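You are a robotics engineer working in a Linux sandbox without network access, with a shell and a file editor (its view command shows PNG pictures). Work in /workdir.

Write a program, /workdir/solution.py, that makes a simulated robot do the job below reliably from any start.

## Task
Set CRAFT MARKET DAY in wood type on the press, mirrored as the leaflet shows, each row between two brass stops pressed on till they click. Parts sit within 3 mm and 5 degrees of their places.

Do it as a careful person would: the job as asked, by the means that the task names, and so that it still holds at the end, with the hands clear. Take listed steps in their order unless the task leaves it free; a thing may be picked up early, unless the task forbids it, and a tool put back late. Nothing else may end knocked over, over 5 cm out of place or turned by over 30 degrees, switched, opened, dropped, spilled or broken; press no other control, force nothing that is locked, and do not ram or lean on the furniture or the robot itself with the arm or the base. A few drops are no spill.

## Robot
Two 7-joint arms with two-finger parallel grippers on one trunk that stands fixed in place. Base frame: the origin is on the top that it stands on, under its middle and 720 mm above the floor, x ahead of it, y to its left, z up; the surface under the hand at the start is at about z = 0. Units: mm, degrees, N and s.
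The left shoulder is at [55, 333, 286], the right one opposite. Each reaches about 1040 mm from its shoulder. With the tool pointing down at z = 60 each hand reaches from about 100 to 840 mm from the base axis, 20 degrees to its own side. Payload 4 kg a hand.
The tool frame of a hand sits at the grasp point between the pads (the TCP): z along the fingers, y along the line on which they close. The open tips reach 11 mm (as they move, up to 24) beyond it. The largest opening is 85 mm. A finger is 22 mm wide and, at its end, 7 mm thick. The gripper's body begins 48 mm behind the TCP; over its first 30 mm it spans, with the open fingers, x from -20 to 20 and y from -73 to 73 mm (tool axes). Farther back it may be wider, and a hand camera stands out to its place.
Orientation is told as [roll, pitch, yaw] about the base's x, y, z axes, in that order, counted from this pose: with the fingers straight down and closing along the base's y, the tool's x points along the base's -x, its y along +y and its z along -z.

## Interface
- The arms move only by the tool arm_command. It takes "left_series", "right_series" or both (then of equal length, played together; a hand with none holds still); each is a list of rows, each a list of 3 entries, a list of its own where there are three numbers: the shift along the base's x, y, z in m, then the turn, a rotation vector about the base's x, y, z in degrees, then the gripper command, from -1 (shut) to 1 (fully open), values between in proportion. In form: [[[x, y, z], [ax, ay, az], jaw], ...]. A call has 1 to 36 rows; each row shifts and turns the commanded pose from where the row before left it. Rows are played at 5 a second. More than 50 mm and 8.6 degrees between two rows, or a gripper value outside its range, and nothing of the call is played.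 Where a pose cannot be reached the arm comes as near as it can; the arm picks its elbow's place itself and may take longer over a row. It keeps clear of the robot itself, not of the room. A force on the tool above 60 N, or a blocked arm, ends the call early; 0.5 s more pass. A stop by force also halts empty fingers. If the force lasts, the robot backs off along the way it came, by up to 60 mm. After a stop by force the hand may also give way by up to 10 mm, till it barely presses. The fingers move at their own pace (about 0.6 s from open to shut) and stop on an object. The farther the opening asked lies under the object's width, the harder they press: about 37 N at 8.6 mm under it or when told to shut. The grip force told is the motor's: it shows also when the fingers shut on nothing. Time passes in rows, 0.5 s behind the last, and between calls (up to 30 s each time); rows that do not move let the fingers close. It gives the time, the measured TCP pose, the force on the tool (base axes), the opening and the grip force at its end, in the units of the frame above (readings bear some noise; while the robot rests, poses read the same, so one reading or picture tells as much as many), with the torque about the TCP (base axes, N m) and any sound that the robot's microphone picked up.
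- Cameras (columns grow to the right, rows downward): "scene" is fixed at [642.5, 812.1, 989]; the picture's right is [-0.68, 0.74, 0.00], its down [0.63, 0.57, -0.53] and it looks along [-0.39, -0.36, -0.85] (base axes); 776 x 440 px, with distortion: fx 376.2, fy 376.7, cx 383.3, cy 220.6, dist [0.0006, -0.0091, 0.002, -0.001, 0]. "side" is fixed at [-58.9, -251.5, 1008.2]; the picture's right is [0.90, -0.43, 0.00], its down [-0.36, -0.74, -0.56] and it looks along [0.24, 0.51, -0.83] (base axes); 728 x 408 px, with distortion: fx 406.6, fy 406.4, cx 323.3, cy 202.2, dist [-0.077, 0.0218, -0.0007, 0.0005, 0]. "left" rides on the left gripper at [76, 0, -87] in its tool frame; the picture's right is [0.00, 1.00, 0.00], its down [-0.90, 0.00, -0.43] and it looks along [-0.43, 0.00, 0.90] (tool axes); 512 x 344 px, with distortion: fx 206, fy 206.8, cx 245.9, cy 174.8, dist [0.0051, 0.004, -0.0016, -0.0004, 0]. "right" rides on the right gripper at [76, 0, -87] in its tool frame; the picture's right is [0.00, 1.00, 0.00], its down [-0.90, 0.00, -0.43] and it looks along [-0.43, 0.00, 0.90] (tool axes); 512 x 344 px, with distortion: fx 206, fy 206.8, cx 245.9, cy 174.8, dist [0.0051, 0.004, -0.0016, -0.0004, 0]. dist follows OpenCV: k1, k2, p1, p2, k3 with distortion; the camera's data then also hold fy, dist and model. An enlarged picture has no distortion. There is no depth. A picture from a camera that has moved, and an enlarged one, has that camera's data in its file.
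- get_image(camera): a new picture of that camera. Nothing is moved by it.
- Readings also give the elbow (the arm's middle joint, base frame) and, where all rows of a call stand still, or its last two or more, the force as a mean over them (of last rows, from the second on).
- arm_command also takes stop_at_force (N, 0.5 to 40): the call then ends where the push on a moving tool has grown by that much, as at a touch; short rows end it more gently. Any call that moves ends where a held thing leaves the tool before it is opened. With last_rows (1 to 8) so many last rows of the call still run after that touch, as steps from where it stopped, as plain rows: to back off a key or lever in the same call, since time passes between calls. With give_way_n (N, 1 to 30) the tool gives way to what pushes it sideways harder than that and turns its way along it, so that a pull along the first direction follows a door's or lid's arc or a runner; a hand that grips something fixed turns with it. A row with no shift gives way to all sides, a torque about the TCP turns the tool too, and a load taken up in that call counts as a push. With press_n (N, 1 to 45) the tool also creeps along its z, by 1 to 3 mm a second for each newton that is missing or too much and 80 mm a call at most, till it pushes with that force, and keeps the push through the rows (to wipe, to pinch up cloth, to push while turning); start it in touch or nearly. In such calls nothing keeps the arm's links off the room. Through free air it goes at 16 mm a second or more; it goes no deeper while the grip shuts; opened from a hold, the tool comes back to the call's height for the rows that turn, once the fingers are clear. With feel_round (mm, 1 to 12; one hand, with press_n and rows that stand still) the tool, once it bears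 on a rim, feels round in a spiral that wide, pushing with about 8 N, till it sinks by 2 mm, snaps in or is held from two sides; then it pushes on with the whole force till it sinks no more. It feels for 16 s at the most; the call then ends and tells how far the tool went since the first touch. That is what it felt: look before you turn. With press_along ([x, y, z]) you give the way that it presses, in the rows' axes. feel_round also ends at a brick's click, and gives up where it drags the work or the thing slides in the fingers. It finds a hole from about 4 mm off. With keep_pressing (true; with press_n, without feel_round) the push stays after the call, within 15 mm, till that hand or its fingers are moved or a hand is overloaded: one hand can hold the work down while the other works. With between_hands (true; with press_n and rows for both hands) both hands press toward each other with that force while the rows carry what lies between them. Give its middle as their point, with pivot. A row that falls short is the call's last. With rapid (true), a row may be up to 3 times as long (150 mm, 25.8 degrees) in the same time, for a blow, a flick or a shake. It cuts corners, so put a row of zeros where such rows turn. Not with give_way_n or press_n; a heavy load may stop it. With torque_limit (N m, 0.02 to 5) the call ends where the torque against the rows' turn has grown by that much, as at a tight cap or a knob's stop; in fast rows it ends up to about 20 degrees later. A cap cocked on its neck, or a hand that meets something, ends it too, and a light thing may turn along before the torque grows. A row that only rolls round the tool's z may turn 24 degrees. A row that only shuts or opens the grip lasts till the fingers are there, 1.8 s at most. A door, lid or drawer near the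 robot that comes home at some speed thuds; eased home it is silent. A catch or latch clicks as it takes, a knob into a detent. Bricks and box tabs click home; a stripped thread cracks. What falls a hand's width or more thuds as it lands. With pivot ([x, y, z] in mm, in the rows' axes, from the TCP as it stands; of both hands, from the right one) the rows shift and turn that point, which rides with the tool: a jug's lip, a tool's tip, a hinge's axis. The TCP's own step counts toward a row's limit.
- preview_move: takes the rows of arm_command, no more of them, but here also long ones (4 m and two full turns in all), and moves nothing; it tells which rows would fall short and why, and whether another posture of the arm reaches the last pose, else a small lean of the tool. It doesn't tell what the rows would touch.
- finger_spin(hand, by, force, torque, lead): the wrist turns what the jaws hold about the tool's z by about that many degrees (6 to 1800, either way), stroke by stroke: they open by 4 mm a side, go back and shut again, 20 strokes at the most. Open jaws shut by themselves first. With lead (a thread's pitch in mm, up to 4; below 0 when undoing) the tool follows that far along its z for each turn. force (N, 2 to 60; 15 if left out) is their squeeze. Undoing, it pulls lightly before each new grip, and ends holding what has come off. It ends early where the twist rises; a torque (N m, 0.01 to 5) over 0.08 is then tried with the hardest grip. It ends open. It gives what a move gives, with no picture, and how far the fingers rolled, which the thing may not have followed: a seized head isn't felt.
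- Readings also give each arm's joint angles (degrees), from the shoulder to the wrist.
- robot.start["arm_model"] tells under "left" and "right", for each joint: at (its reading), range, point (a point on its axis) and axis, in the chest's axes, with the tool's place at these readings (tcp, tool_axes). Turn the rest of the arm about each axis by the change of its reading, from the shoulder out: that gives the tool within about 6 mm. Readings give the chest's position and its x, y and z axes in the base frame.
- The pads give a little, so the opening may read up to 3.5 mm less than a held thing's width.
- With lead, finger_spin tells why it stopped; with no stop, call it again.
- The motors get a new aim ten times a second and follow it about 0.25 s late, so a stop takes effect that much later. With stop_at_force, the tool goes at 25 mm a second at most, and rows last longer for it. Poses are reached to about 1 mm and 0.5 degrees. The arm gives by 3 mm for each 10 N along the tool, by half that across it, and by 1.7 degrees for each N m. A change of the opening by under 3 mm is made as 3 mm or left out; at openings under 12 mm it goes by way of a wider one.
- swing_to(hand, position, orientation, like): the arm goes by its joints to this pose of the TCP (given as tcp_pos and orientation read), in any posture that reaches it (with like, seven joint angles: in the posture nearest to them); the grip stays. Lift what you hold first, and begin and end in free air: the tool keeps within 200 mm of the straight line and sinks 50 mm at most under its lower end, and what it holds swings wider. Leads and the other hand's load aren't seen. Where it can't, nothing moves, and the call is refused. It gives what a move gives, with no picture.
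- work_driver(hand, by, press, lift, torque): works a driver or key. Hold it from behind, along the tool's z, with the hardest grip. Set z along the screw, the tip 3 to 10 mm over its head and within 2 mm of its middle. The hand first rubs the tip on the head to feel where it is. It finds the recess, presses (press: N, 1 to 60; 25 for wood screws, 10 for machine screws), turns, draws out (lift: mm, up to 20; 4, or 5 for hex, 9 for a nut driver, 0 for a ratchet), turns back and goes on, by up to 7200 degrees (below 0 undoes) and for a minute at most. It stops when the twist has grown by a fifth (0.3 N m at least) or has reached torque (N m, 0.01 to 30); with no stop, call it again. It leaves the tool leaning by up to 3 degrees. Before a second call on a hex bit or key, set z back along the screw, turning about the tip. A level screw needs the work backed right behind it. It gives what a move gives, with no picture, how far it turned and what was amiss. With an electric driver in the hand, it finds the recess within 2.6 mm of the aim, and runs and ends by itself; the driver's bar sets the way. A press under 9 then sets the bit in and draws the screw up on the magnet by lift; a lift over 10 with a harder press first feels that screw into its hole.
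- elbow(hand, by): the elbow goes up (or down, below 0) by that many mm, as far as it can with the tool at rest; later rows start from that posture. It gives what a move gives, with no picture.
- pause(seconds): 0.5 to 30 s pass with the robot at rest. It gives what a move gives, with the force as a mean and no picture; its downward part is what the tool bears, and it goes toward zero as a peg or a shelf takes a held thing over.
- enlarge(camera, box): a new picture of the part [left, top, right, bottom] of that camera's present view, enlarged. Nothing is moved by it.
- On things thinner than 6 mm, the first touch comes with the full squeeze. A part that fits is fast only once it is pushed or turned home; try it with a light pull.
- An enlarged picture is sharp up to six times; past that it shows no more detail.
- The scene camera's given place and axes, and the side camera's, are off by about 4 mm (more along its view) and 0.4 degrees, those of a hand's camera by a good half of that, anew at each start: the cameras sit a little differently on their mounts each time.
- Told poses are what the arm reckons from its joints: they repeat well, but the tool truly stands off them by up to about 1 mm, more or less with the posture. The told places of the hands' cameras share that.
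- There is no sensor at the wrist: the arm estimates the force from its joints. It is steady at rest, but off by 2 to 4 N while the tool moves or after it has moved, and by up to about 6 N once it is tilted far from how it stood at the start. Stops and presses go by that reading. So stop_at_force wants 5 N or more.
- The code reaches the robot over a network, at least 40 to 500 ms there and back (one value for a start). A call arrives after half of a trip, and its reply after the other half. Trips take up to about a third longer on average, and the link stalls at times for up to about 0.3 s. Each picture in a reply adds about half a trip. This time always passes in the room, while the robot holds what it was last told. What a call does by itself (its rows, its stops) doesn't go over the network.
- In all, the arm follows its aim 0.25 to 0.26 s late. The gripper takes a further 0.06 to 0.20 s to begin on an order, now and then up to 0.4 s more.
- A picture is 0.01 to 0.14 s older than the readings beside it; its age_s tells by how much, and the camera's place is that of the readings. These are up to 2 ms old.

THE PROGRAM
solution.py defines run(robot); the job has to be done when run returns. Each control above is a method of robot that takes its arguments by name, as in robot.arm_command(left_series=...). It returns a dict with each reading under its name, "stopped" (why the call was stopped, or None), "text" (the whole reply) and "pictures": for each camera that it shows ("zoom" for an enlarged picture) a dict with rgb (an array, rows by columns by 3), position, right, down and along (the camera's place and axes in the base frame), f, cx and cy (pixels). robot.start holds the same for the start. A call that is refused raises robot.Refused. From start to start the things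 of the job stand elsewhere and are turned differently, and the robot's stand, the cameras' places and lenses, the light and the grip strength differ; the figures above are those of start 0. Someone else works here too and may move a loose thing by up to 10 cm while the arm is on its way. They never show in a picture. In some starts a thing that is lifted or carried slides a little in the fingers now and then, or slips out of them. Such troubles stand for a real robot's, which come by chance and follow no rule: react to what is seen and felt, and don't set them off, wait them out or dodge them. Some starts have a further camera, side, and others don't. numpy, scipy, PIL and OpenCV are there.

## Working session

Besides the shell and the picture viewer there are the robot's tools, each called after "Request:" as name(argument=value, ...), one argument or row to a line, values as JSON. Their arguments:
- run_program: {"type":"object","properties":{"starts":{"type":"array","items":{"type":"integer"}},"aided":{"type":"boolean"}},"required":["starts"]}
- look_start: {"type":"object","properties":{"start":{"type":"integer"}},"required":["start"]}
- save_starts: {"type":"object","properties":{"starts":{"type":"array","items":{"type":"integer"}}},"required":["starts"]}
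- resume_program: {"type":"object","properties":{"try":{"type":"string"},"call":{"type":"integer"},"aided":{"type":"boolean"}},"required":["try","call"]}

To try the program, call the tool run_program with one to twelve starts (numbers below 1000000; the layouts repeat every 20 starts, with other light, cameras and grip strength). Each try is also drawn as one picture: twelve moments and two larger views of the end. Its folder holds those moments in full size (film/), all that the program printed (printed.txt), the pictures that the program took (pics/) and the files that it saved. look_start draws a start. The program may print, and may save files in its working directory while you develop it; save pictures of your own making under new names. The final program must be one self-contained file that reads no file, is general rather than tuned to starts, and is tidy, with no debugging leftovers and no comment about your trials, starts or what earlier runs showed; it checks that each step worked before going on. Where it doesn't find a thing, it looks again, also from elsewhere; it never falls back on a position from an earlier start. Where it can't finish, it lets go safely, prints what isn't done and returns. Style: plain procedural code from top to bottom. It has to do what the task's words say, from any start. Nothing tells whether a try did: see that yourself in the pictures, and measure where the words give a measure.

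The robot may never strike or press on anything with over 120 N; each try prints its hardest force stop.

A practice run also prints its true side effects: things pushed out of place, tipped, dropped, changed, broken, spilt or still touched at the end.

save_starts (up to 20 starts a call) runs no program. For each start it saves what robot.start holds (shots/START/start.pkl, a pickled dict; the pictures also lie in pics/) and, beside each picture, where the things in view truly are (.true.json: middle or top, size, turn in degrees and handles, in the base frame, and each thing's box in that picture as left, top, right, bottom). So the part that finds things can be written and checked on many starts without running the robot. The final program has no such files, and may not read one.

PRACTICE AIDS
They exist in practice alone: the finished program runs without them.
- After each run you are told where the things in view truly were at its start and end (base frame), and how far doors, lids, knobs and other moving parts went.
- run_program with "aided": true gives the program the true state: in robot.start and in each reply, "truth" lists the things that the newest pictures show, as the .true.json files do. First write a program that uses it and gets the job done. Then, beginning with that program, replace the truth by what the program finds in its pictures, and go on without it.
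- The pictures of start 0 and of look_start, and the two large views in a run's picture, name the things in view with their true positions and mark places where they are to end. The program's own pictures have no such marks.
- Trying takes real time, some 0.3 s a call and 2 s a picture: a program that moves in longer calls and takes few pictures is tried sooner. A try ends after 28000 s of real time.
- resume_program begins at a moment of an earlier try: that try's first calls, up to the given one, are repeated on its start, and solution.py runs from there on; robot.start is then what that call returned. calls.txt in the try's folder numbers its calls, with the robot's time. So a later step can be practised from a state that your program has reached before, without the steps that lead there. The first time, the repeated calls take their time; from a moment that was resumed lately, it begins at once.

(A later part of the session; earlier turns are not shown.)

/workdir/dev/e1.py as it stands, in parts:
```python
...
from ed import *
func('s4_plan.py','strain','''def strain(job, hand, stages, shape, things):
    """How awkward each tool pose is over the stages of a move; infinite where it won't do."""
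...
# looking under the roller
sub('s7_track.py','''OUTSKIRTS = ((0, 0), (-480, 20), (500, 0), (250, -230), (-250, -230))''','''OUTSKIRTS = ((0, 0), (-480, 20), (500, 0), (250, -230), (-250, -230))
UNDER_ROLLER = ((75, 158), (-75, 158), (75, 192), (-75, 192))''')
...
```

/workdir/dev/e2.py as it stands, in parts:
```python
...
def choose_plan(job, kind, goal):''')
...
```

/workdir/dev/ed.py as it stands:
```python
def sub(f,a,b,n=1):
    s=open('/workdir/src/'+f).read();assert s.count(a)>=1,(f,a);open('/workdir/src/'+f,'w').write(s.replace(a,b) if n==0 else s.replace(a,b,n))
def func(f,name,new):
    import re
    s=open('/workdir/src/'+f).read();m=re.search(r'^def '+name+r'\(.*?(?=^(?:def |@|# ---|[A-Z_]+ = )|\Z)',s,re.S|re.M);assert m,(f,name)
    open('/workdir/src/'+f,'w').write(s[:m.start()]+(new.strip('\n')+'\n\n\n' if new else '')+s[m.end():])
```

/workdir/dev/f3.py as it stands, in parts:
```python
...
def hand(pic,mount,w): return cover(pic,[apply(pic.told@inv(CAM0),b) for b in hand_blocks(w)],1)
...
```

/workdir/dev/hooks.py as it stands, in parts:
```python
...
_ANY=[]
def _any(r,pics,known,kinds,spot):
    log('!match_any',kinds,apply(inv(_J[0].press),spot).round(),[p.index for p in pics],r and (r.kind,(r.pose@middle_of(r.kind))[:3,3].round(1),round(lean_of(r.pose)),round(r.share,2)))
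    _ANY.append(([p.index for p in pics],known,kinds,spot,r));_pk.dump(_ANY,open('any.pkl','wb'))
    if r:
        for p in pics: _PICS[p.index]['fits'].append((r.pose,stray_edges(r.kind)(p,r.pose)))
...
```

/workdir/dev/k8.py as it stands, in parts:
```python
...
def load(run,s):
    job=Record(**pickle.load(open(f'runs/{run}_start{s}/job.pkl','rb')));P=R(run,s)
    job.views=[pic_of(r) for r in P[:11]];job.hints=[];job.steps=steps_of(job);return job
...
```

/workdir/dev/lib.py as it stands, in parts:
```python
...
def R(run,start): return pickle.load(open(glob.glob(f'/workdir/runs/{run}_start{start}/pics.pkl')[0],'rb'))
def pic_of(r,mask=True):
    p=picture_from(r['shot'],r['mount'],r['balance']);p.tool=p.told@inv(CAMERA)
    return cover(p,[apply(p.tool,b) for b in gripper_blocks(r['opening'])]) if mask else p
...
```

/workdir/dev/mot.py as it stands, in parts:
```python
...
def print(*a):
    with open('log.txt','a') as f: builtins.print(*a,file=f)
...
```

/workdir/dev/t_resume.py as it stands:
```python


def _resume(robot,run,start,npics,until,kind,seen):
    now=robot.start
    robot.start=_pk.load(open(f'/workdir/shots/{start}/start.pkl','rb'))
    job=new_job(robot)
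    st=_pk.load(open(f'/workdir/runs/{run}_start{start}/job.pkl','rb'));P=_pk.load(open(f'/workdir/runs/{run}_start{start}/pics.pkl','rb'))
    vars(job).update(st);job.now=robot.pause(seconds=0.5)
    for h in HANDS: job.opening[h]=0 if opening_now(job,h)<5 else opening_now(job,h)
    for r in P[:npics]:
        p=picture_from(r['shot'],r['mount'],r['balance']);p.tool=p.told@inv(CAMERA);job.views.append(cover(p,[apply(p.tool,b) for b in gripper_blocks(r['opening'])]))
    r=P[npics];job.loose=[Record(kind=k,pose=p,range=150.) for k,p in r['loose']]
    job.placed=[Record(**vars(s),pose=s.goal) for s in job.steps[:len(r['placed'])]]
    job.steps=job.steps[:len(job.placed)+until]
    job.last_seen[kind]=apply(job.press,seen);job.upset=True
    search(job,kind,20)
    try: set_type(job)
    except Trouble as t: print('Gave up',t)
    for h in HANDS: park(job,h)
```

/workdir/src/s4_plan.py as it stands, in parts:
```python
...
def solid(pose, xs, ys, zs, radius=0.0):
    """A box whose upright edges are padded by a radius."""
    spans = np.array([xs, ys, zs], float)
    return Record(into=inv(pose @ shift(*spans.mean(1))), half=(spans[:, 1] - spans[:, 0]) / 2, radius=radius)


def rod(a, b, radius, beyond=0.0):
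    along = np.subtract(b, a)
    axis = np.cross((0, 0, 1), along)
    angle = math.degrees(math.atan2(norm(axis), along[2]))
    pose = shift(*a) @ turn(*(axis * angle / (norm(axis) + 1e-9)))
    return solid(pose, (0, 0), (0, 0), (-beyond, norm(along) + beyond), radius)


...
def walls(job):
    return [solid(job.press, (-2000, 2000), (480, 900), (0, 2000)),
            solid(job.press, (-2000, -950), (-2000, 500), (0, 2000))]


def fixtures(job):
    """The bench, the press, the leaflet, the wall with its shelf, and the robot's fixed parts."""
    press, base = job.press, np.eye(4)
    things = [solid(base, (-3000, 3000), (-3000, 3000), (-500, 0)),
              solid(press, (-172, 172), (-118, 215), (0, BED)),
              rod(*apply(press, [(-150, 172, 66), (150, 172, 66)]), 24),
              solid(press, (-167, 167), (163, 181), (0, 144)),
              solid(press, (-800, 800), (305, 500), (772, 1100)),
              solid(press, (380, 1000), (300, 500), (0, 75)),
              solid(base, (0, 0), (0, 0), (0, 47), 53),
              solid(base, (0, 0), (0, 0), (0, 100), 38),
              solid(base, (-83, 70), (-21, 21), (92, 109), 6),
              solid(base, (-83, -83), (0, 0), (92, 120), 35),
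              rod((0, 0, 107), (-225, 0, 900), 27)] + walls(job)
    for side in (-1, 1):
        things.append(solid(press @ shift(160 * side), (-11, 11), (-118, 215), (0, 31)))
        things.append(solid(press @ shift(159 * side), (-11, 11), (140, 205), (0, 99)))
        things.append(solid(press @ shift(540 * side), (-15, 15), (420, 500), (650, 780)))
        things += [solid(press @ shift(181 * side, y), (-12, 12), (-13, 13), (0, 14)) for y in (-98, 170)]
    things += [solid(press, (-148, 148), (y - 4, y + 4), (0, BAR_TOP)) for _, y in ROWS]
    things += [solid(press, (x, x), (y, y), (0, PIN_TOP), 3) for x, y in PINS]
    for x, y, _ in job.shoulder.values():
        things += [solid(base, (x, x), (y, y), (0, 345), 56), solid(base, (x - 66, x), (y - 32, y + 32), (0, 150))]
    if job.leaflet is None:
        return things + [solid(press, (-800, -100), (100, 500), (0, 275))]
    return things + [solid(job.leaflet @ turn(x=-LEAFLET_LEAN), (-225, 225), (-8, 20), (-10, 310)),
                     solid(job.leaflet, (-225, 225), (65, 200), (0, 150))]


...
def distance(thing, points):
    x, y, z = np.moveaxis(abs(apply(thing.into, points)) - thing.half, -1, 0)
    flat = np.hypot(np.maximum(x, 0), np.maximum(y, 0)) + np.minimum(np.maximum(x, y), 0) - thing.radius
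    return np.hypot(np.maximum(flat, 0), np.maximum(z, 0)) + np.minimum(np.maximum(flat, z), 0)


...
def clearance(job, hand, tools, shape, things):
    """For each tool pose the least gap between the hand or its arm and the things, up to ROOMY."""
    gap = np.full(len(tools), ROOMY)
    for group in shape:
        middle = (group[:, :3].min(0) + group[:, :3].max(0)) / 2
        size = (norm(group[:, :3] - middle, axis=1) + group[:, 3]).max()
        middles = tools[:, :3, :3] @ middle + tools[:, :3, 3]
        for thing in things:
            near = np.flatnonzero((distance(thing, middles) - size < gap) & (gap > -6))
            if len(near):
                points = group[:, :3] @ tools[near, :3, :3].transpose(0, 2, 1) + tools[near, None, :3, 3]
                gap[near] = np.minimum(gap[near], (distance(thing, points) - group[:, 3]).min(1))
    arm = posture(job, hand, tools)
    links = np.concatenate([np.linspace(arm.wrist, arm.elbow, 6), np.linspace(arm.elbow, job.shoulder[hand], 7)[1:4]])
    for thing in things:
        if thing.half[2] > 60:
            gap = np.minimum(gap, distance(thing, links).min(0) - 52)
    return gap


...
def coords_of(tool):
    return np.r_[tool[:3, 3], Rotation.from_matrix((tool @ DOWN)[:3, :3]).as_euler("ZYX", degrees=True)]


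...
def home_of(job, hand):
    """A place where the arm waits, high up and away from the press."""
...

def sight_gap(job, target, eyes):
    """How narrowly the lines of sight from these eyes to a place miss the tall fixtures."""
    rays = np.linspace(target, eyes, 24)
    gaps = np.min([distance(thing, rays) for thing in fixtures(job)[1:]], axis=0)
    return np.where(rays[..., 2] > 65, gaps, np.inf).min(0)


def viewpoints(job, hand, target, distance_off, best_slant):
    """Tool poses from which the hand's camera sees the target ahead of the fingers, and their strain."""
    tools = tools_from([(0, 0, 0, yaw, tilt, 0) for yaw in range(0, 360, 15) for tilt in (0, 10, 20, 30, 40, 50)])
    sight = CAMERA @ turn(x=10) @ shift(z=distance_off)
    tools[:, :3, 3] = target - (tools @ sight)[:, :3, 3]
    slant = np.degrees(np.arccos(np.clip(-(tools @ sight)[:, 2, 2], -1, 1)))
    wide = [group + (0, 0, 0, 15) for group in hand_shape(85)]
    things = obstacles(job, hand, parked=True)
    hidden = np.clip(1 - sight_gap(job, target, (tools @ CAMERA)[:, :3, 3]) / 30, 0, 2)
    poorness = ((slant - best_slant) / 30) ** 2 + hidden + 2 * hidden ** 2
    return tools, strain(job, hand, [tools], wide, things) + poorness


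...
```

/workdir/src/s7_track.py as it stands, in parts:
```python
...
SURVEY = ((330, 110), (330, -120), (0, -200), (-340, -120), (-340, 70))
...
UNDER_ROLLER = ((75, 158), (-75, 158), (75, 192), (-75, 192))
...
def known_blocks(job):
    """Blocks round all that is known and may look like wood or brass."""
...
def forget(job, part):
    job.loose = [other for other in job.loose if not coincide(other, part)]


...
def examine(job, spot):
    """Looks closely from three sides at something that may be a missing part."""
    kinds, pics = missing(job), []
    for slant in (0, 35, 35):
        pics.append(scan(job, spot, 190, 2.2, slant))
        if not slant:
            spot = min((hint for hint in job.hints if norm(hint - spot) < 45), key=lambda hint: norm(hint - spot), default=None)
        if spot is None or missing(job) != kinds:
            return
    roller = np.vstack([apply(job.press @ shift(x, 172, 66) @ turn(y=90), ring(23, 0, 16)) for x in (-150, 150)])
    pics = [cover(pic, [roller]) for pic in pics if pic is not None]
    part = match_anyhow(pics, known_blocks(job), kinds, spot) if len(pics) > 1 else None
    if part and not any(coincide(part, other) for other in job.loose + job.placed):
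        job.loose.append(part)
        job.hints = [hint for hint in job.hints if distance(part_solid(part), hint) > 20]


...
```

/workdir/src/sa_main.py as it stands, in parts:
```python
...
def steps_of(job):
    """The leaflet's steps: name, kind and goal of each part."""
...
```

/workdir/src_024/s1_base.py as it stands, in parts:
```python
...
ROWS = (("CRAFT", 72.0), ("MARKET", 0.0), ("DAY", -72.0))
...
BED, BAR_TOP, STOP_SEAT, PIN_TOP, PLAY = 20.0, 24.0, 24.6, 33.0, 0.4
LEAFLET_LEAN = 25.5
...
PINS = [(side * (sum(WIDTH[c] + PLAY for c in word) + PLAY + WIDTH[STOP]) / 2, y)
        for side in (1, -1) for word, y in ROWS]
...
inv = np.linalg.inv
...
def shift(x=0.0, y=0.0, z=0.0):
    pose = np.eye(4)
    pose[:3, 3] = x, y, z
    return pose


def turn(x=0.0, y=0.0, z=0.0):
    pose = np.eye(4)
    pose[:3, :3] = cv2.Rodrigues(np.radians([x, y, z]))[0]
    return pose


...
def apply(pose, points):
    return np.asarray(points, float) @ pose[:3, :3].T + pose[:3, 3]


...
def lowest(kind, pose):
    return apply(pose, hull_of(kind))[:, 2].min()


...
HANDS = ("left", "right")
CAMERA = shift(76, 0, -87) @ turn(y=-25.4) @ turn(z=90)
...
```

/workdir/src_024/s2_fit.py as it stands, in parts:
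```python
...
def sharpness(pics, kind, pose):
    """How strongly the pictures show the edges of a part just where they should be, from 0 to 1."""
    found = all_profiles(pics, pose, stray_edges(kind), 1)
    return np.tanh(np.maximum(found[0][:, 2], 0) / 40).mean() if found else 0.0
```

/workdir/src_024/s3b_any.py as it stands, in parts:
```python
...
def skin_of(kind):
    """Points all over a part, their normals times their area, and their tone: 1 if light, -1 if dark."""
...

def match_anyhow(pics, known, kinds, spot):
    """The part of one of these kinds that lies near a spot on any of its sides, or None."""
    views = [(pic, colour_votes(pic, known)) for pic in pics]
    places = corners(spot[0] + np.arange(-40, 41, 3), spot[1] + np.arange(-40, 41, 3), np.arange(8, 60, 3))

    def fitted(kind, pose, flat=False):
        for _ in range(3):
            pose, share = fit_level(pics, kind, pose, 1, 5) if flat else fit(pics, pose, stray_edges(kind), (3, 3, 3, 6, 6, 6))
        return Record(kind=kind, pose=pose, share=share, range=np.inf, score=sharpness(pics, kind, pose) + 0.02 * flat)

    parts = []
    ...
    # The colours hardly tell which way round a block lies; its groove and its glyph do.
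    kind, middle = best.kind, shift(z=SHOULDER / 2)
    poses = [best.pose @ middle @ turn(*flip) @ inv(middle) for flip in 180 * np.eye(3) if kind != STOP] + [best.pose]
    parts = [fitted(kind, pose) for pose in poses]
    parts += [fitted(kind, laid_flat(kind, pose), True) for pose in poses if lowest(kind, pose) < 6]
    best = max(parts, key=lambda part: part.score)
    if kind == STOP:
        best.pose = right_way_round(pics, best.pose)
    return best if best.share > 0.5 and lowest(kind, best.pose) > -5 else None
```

View /workdir/dev/a.png

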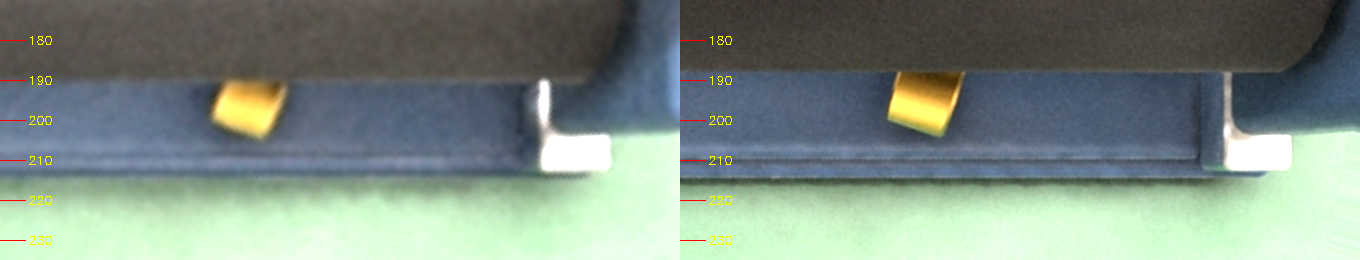

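```bash
cd /workdir && cat > dev/e3.py <<'EOF'
import sys;sys.path.insert(0,'/workdir/dev')
from ed import *
func('s4_plan.py','fixtures','''def tall_fixtures(job):
    """The roller with its frame, the leaflet, the wall with its shelf, and the robot's fixed parts."""
    press, base = job.press, np.eye(4)
    things = [rod(*apply(press, [(-150, 172, 66), (150, 172, 66)]), 24),
              solid(press, (-167, 167), (163, 181), (66, 144)),
              solid(press, (-800, 800), (305, 500), (772, 1100)),
              solid(press, (380, 1000), (300, 500), (0, 75)),
              solid(base, (0, 0), (0, 0), (0, 47), 53),
              solid(base, (0, 0), (0, 0), (0, 100), 38),
              solid(base, (-83, 70), (-21, 21), (92, 109), 6),
              solid(base, (-83, -83), (0, 0), (92, 120), 35),
              rod((0, 0, 107), (-225, 0, 900), 27)] + walls(job)
    for side in (-1, 1):
        things.append(solid(press @ shift(159 * side), (-11, 11), (140, 205), (0, 99)))
        things.append(solid(press @ shift(540 * side), (-15, 15), (420, 500), (650, 780)))
    for x, y, _ in job.shoulder.values():
        things += [solid(base, (x, x), (y, y), (0, 345), 56), solid(base, (x - 66, x), (y - 32, y + 32), (0, 150))]
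    if job.leaflet is None:
        return things + [solid(press, (-800, -100), (100, 500), (0, 275))]
    return things + [solid(job.leaflet @ turn(x=-LEAFLET_LEAN), (-225, 225), (-8, 20), (-10, 310)),
                     solid(job.leaflet, (-225, 225), (65, 200), (0, 150))]


def fixtures(job):
    """The bench, then the press's bed with its rails, feet, bars and pins, then the tall fixtures."""
    press = job.press
    things = [solid(np.eye(4), (-3000, 3000), (-3000, 3000), (-500, 0)), solid(press, (-172, 172), (-118, 215), (0, BED))]
    for side in (-1, 1):
        things.append(solid(press @ shift(160 * side), (-11, 11), (-118, 215), (0, 31)))
        things += [solid(press @ shift(181 * side, y), (-12, 12), (-13, 13), (0, 14)) for y in (-98, 170)]
    things += [solid(press, (-148, 148), (y - 4, y + 4), (0, BAR_TOP)) for _, y in ROWS]
    things += [solid(press, (x, x), (y, y), (0, PIN_TOP), 3) for x, y in PINS]
    return things + tall_fixtures(job)
''')
func('s4_plan.py','sight_gap','''def sight_gap(job, target, eyes):
    """How narrowly the lines of sight from these eyes to a place miss the tall fixtures."""
    rays = np.linspace(target, eyes, 32)[4:]
    return np.min([distance(thing, rays) for thing in tall_fixtures(job)], axis=(0, 1))
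''')
sub('s4_plan.py','''    hidden = np.clip(1 - sight_gap(job, target, (tools @ CAMERA)[:, :3, 3]) / 30, 0, 2)
    poorness = ((slant - best_slant) / 30) ** 2 + hidden + 2 * hidden ** 2
''','''    gaps = sight_gap(job, target, (tools @ CAMERA)[:, :3, 3])
    poorness = ((slant - best_slant) / 30) ** 2 + np.where(gaps > 0, 3 * np.maximum(1 - gaps / 30, 0), np.inf)
''')
sub('s4_plan.py','''        if thing.half[2] > 60:
            gap = np.minimum(gap, distance(thing, links).min(0) - 52)
    return gap
''','''        if thing.half[2] > 35:
            gap = np.minimum(gap, distance(thing, links).min(0) - 52)
    # The true elbow swings sideways as the hand turns.
    return np.min([gap] + [distance(wall, arm.elbow) - 158 for wall in walls(job)], axis=0)
''')
sub('s3b_any.py','def match_anyhow(pics, known, kinds, spot):','def match_anyhow(pics, known, things, kinds, spot):')
sub('s3b_any.py','''        return Record(kind=kind, pose=pose, share=share, range=np.inf, score=sharpness(pics, kind, pose) + 0.02 * flat)
''','''        sunk = -min(distance(thing, apply(pose, skin_of(kind)[0])).min() for thing in things)
        score = sharpness(pics, kind, pose) + 0.02 * flat - 0.03 * max(sunk - 4, 0)
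        return Record(kind=kind, pose=pose, share=share, range=np.inf, sunk=sunk, score=score)
''')
sub('s3b_any.py','''best.share > 0.5 and lowest(kind, best.pose) > -5 else None''','''best.share > 0.5 and best.sunk < 7 else None''')
sub('s7_track.py','match_anyhow(pics, known_blocks(job), kinds, spot)','match_anyhow(pics, known_blocks(job), fixtures(job), kinds, spot)')
EOF
python3 dev/e3.py; sed -i 's/def _any(r,pics,known,kinds,spot)/def _any(r,pics,known,things,kinds,spot)/; s/not l.startswith((.left.,.right.,.clock.,.chest.,.stops so far.))/not l.startswith(("left","right","clock","chest","stops so far","hardest press"))/' dev/hooks.py
sed -i 's/    job.steps=job.steps\[:len(job.placed)+until\]/    n=len(job.placed)+until;globals()["open_steps"]=lambda job:[s for s in job.steps[:n] if all(s.name!=p.name for p in job.placed)]/; s/    job.last_seen\[kind\]/    job.home={h:home_of(job,h) for h in HANDS};job.last_seen[kind]/' dev/t_resume.py
cat > dev/m5.py <<'EOF'
exec(open('/workdir/dev/lib.py').read())
import warnings;warnings.simplefilter('ignore')
for run,s in (('024',78),('022',56),('022',58),('024',62)):
    job=Record(**pickle.load(open(f'runs/{run}_start{s}/job.pkl','rb')));job.views=[pic_of(r) for r in R(run,s)[:11]];job.hints=[]
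    pp=lambda p:coords_of(inv(job.press)@p).round()
    old=dict(job.home);job.home={h:home_of(job,h) for h in HANDS}
    print(s,coords_of(job.press).round()[:4],[(pp(old[h])[:4].tolist(),pp(job.home[h])[:4].tolist()) for h in HANDS])
    print('  views',[[round(float(viewpoints(job,h,apply(job.press,(x,y,20)),d,sl)[1].min()),1) for h in HANDS] for (x,y),d,sl in [(p,320,0) for p in SURVEY]+[(p,280,50) for p in UNDER_ROLLER]+[((0,0),250,0)]])
    job.steps=steps_of(job);costs=[]
    for st in job.steps:
        p=choose_plan(job,st.kind,st.goal)
        if p is None: costs.append(None);continue
        costs.append((round(float(p.cost),1),p.hand[0]+('' if p.final else 'R')));forget(job,p.part);job.placed.append(Record(**vars(st),pose=st.goal))
    print('  ',' '.join(f'{c[0]}{c[1]}' if c else 'NONE' for c in costs))
EOF
python3 dev/m5.py
```

```text
78 [350.  10.   0.   0.] [([-85.0, -535.0, 310.0, 30.0], [-85.0, -535.0, 310.0, 30.0]), ([-139.0, 340.0, 310.0, -0.0], [-133.0, 265.0, 310.0, 10.0])]
  views [[0.0, 0.2], [0.2, 0.0], [0.0, 0.0], [0.0, 0.0], [0.0, 0.0], [2.1, 2.0], [1.9, 1.9], [3.6, 5.6], [5.2, 3.6], [0.0, 0.0]]
   0.5l 0.4r 0.4r 0.5l 0.2r 0.1l NONE 0.1l 0.5r 0.5r 1.6r 1.4r 0.5l 2.7lR 0.5l 1.4r 0.5l 1.0r 1.0r 1.1l
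56 [349.  10.   0.  -0.] [([-83.0, -535.0, 310.0, 30.0], [-83.0, -535.0, 310.0, 30.0]), ([-141.0, 340.0, 310.0, 0.0], [-134.0, 265.0, 310.0, 10.0])]
  views [[0.0, 0.1], [0.2, 0.0], [0.0, 0.0], [0.0, 0.0], [0.0, 0.0], [2.1, 2.0], [1.9, 1.9], [3.6, 5.6], [5.2, 3.6], [0.0, 0.0]]
   0.4r 0.4l 0.4r 0.2l 0.2r 0.2r 0.7r 0.2l 1.4r 1.4r 1.7r 0.5r 0.5l 0.9r 1.9l 0.9r 0.4l 1.0r 1.0l 1.0l
58 [350.  10.   0.   0.] [([-83.0, -535.0, 310.0, 30.0], [-83.0, -535.0, 310.0, 30.0]), ([-139.0, 340.0, 310.0, -0.0], [-133.0, 266.0, 310.0, 10.0])]
  views [[0.0, 0.1], [0.2, 0.0], [0.0, 0.0], [0.0, 0.0], [0.0, 0.0], [2.1, 2.0], [1.9, 1.9], [3.6, 5.6], [5.2, 3.6], [0.0, 0.0]]
   0.4r 0.4r 0.4l 0.5l 0.2r 0.1l 0.9l 0.1l 0.5r 0.5r 1.6r 1.4r 0.5l 2.7rR 0.5l 1.4r 0.5l 0.9l 1.0r 1.0l
62 [290. 349.   0.  90.] [([-386.0, -81.0, 310.0, -20.0], [-386.0, -81.0, 310.0, -20.0]), ([894.0, 139.0, 310.0, -120.0], [894.0, 139.0, 310.0, -120.0])]
  views [[0.0, 0.0], [0.0, 0.0], [inf, inf], [0.0, 1.3], [0.0, 1.3], [2.4, 2.0], [2.1, 3.7], [3.1, 2.3], [2.3, inf], [0.0, 0.0]]
   0.4r 0.5r 0.7r 0.3l 0.2r 0.2l 0.6l 0.3l 0.5r 0.4r 1.4l 0.8l 0.7r 0.6l 0.5r 3.7lR 1.5l 1.1l 2.1l 2.8r
```

```bash
cd /workdir && wc -l src/*.py && cat build.sh && ls dev runs | head -150
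```

```text
   201 src/s1_base.py
   225 src/s2_fit.py
   210 src/s3_find.py
   127 src/s3b_any.py
   298 src/s4_plan.py
   103 src/s5_move.py
   111 src/s6_prep.py
   191 src/s7_track.py
   235 src/s8_grip.py
   317 src/s9_hand.py
   137 src/sa_main.py
  2155 total
#!/bin/bash
cd /workdir; cat src/s*.py "$@" > solution.py; python3 -m py_compile solution.py && wc -l solution.py
dev:
a.png
an.sh
an2.sh
an3.sh
any2.pkl
b.png
ba18.pkl
cal.pkl
col.pkl
col.py
col2.py
crop.py
e1.py
e2.py
e3.py
e4.py
e5.py
ed.py
f1.py
f10.py
f2.py
f3.py
f4.py
f5.py
f6.py
f7.py
f8.py
f9.py
flip.py
g1.py
g2.py
g3.py
g4.py
g5.py
g6.py
h1.py
h2.py
h3.py
h4.py
h5.py
hole.pkl
hole.py
hole2.py
hooks.py
ip.pkl
ip.py
ip2.py
k1.py
k2.py
k3.py
k4.py
k5.py
k6.py
k7.py
k8.py
kin.py
last.sh
lay.pkl
lay.py
lib.py
m1.py
m2.py
m3.py
m4.py
m5.py
m_left.png
m_right.png
m_scene.png
m_side.png
mast.py
mont.py
mot.py
press0.pkl
r18.png
r5.png
rows.pkl
seat.py
show.py
sim.py
sol_024.py
stops.pkl
stops2.pkl
stops3.pkl
t1.py
t16.py
t17.py
t2.py
t3.py
t4.py
t5.py
t6.py
t7.py
t8.py
t_drop.py
t_r1.py
t_resume.py
t_swing.py
v1.py
v2.py
vis.py
way.npy
x1.py
x2.py
x3.py
x4.py
x5.py
y21.png
y22.png

runs:
002_start1
003_start1
004_start5
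005_start5
006_start18
007_start18
008_start18
009_start5
010_start18
010_start5
011_start18
011_start5
012_start20
012_start21
012_start26
012_start29
012_start33
012_start36
013_start0
013_start1
013_start16
013_start18
013_start2
013_start3
013_start4
013_start5
013_start6
013_start7
014_start0
015_start0
015_start22
016_start0
016_start22
016_start6
017_start0
017_start22
017_start4
017_start5
017_start6
```

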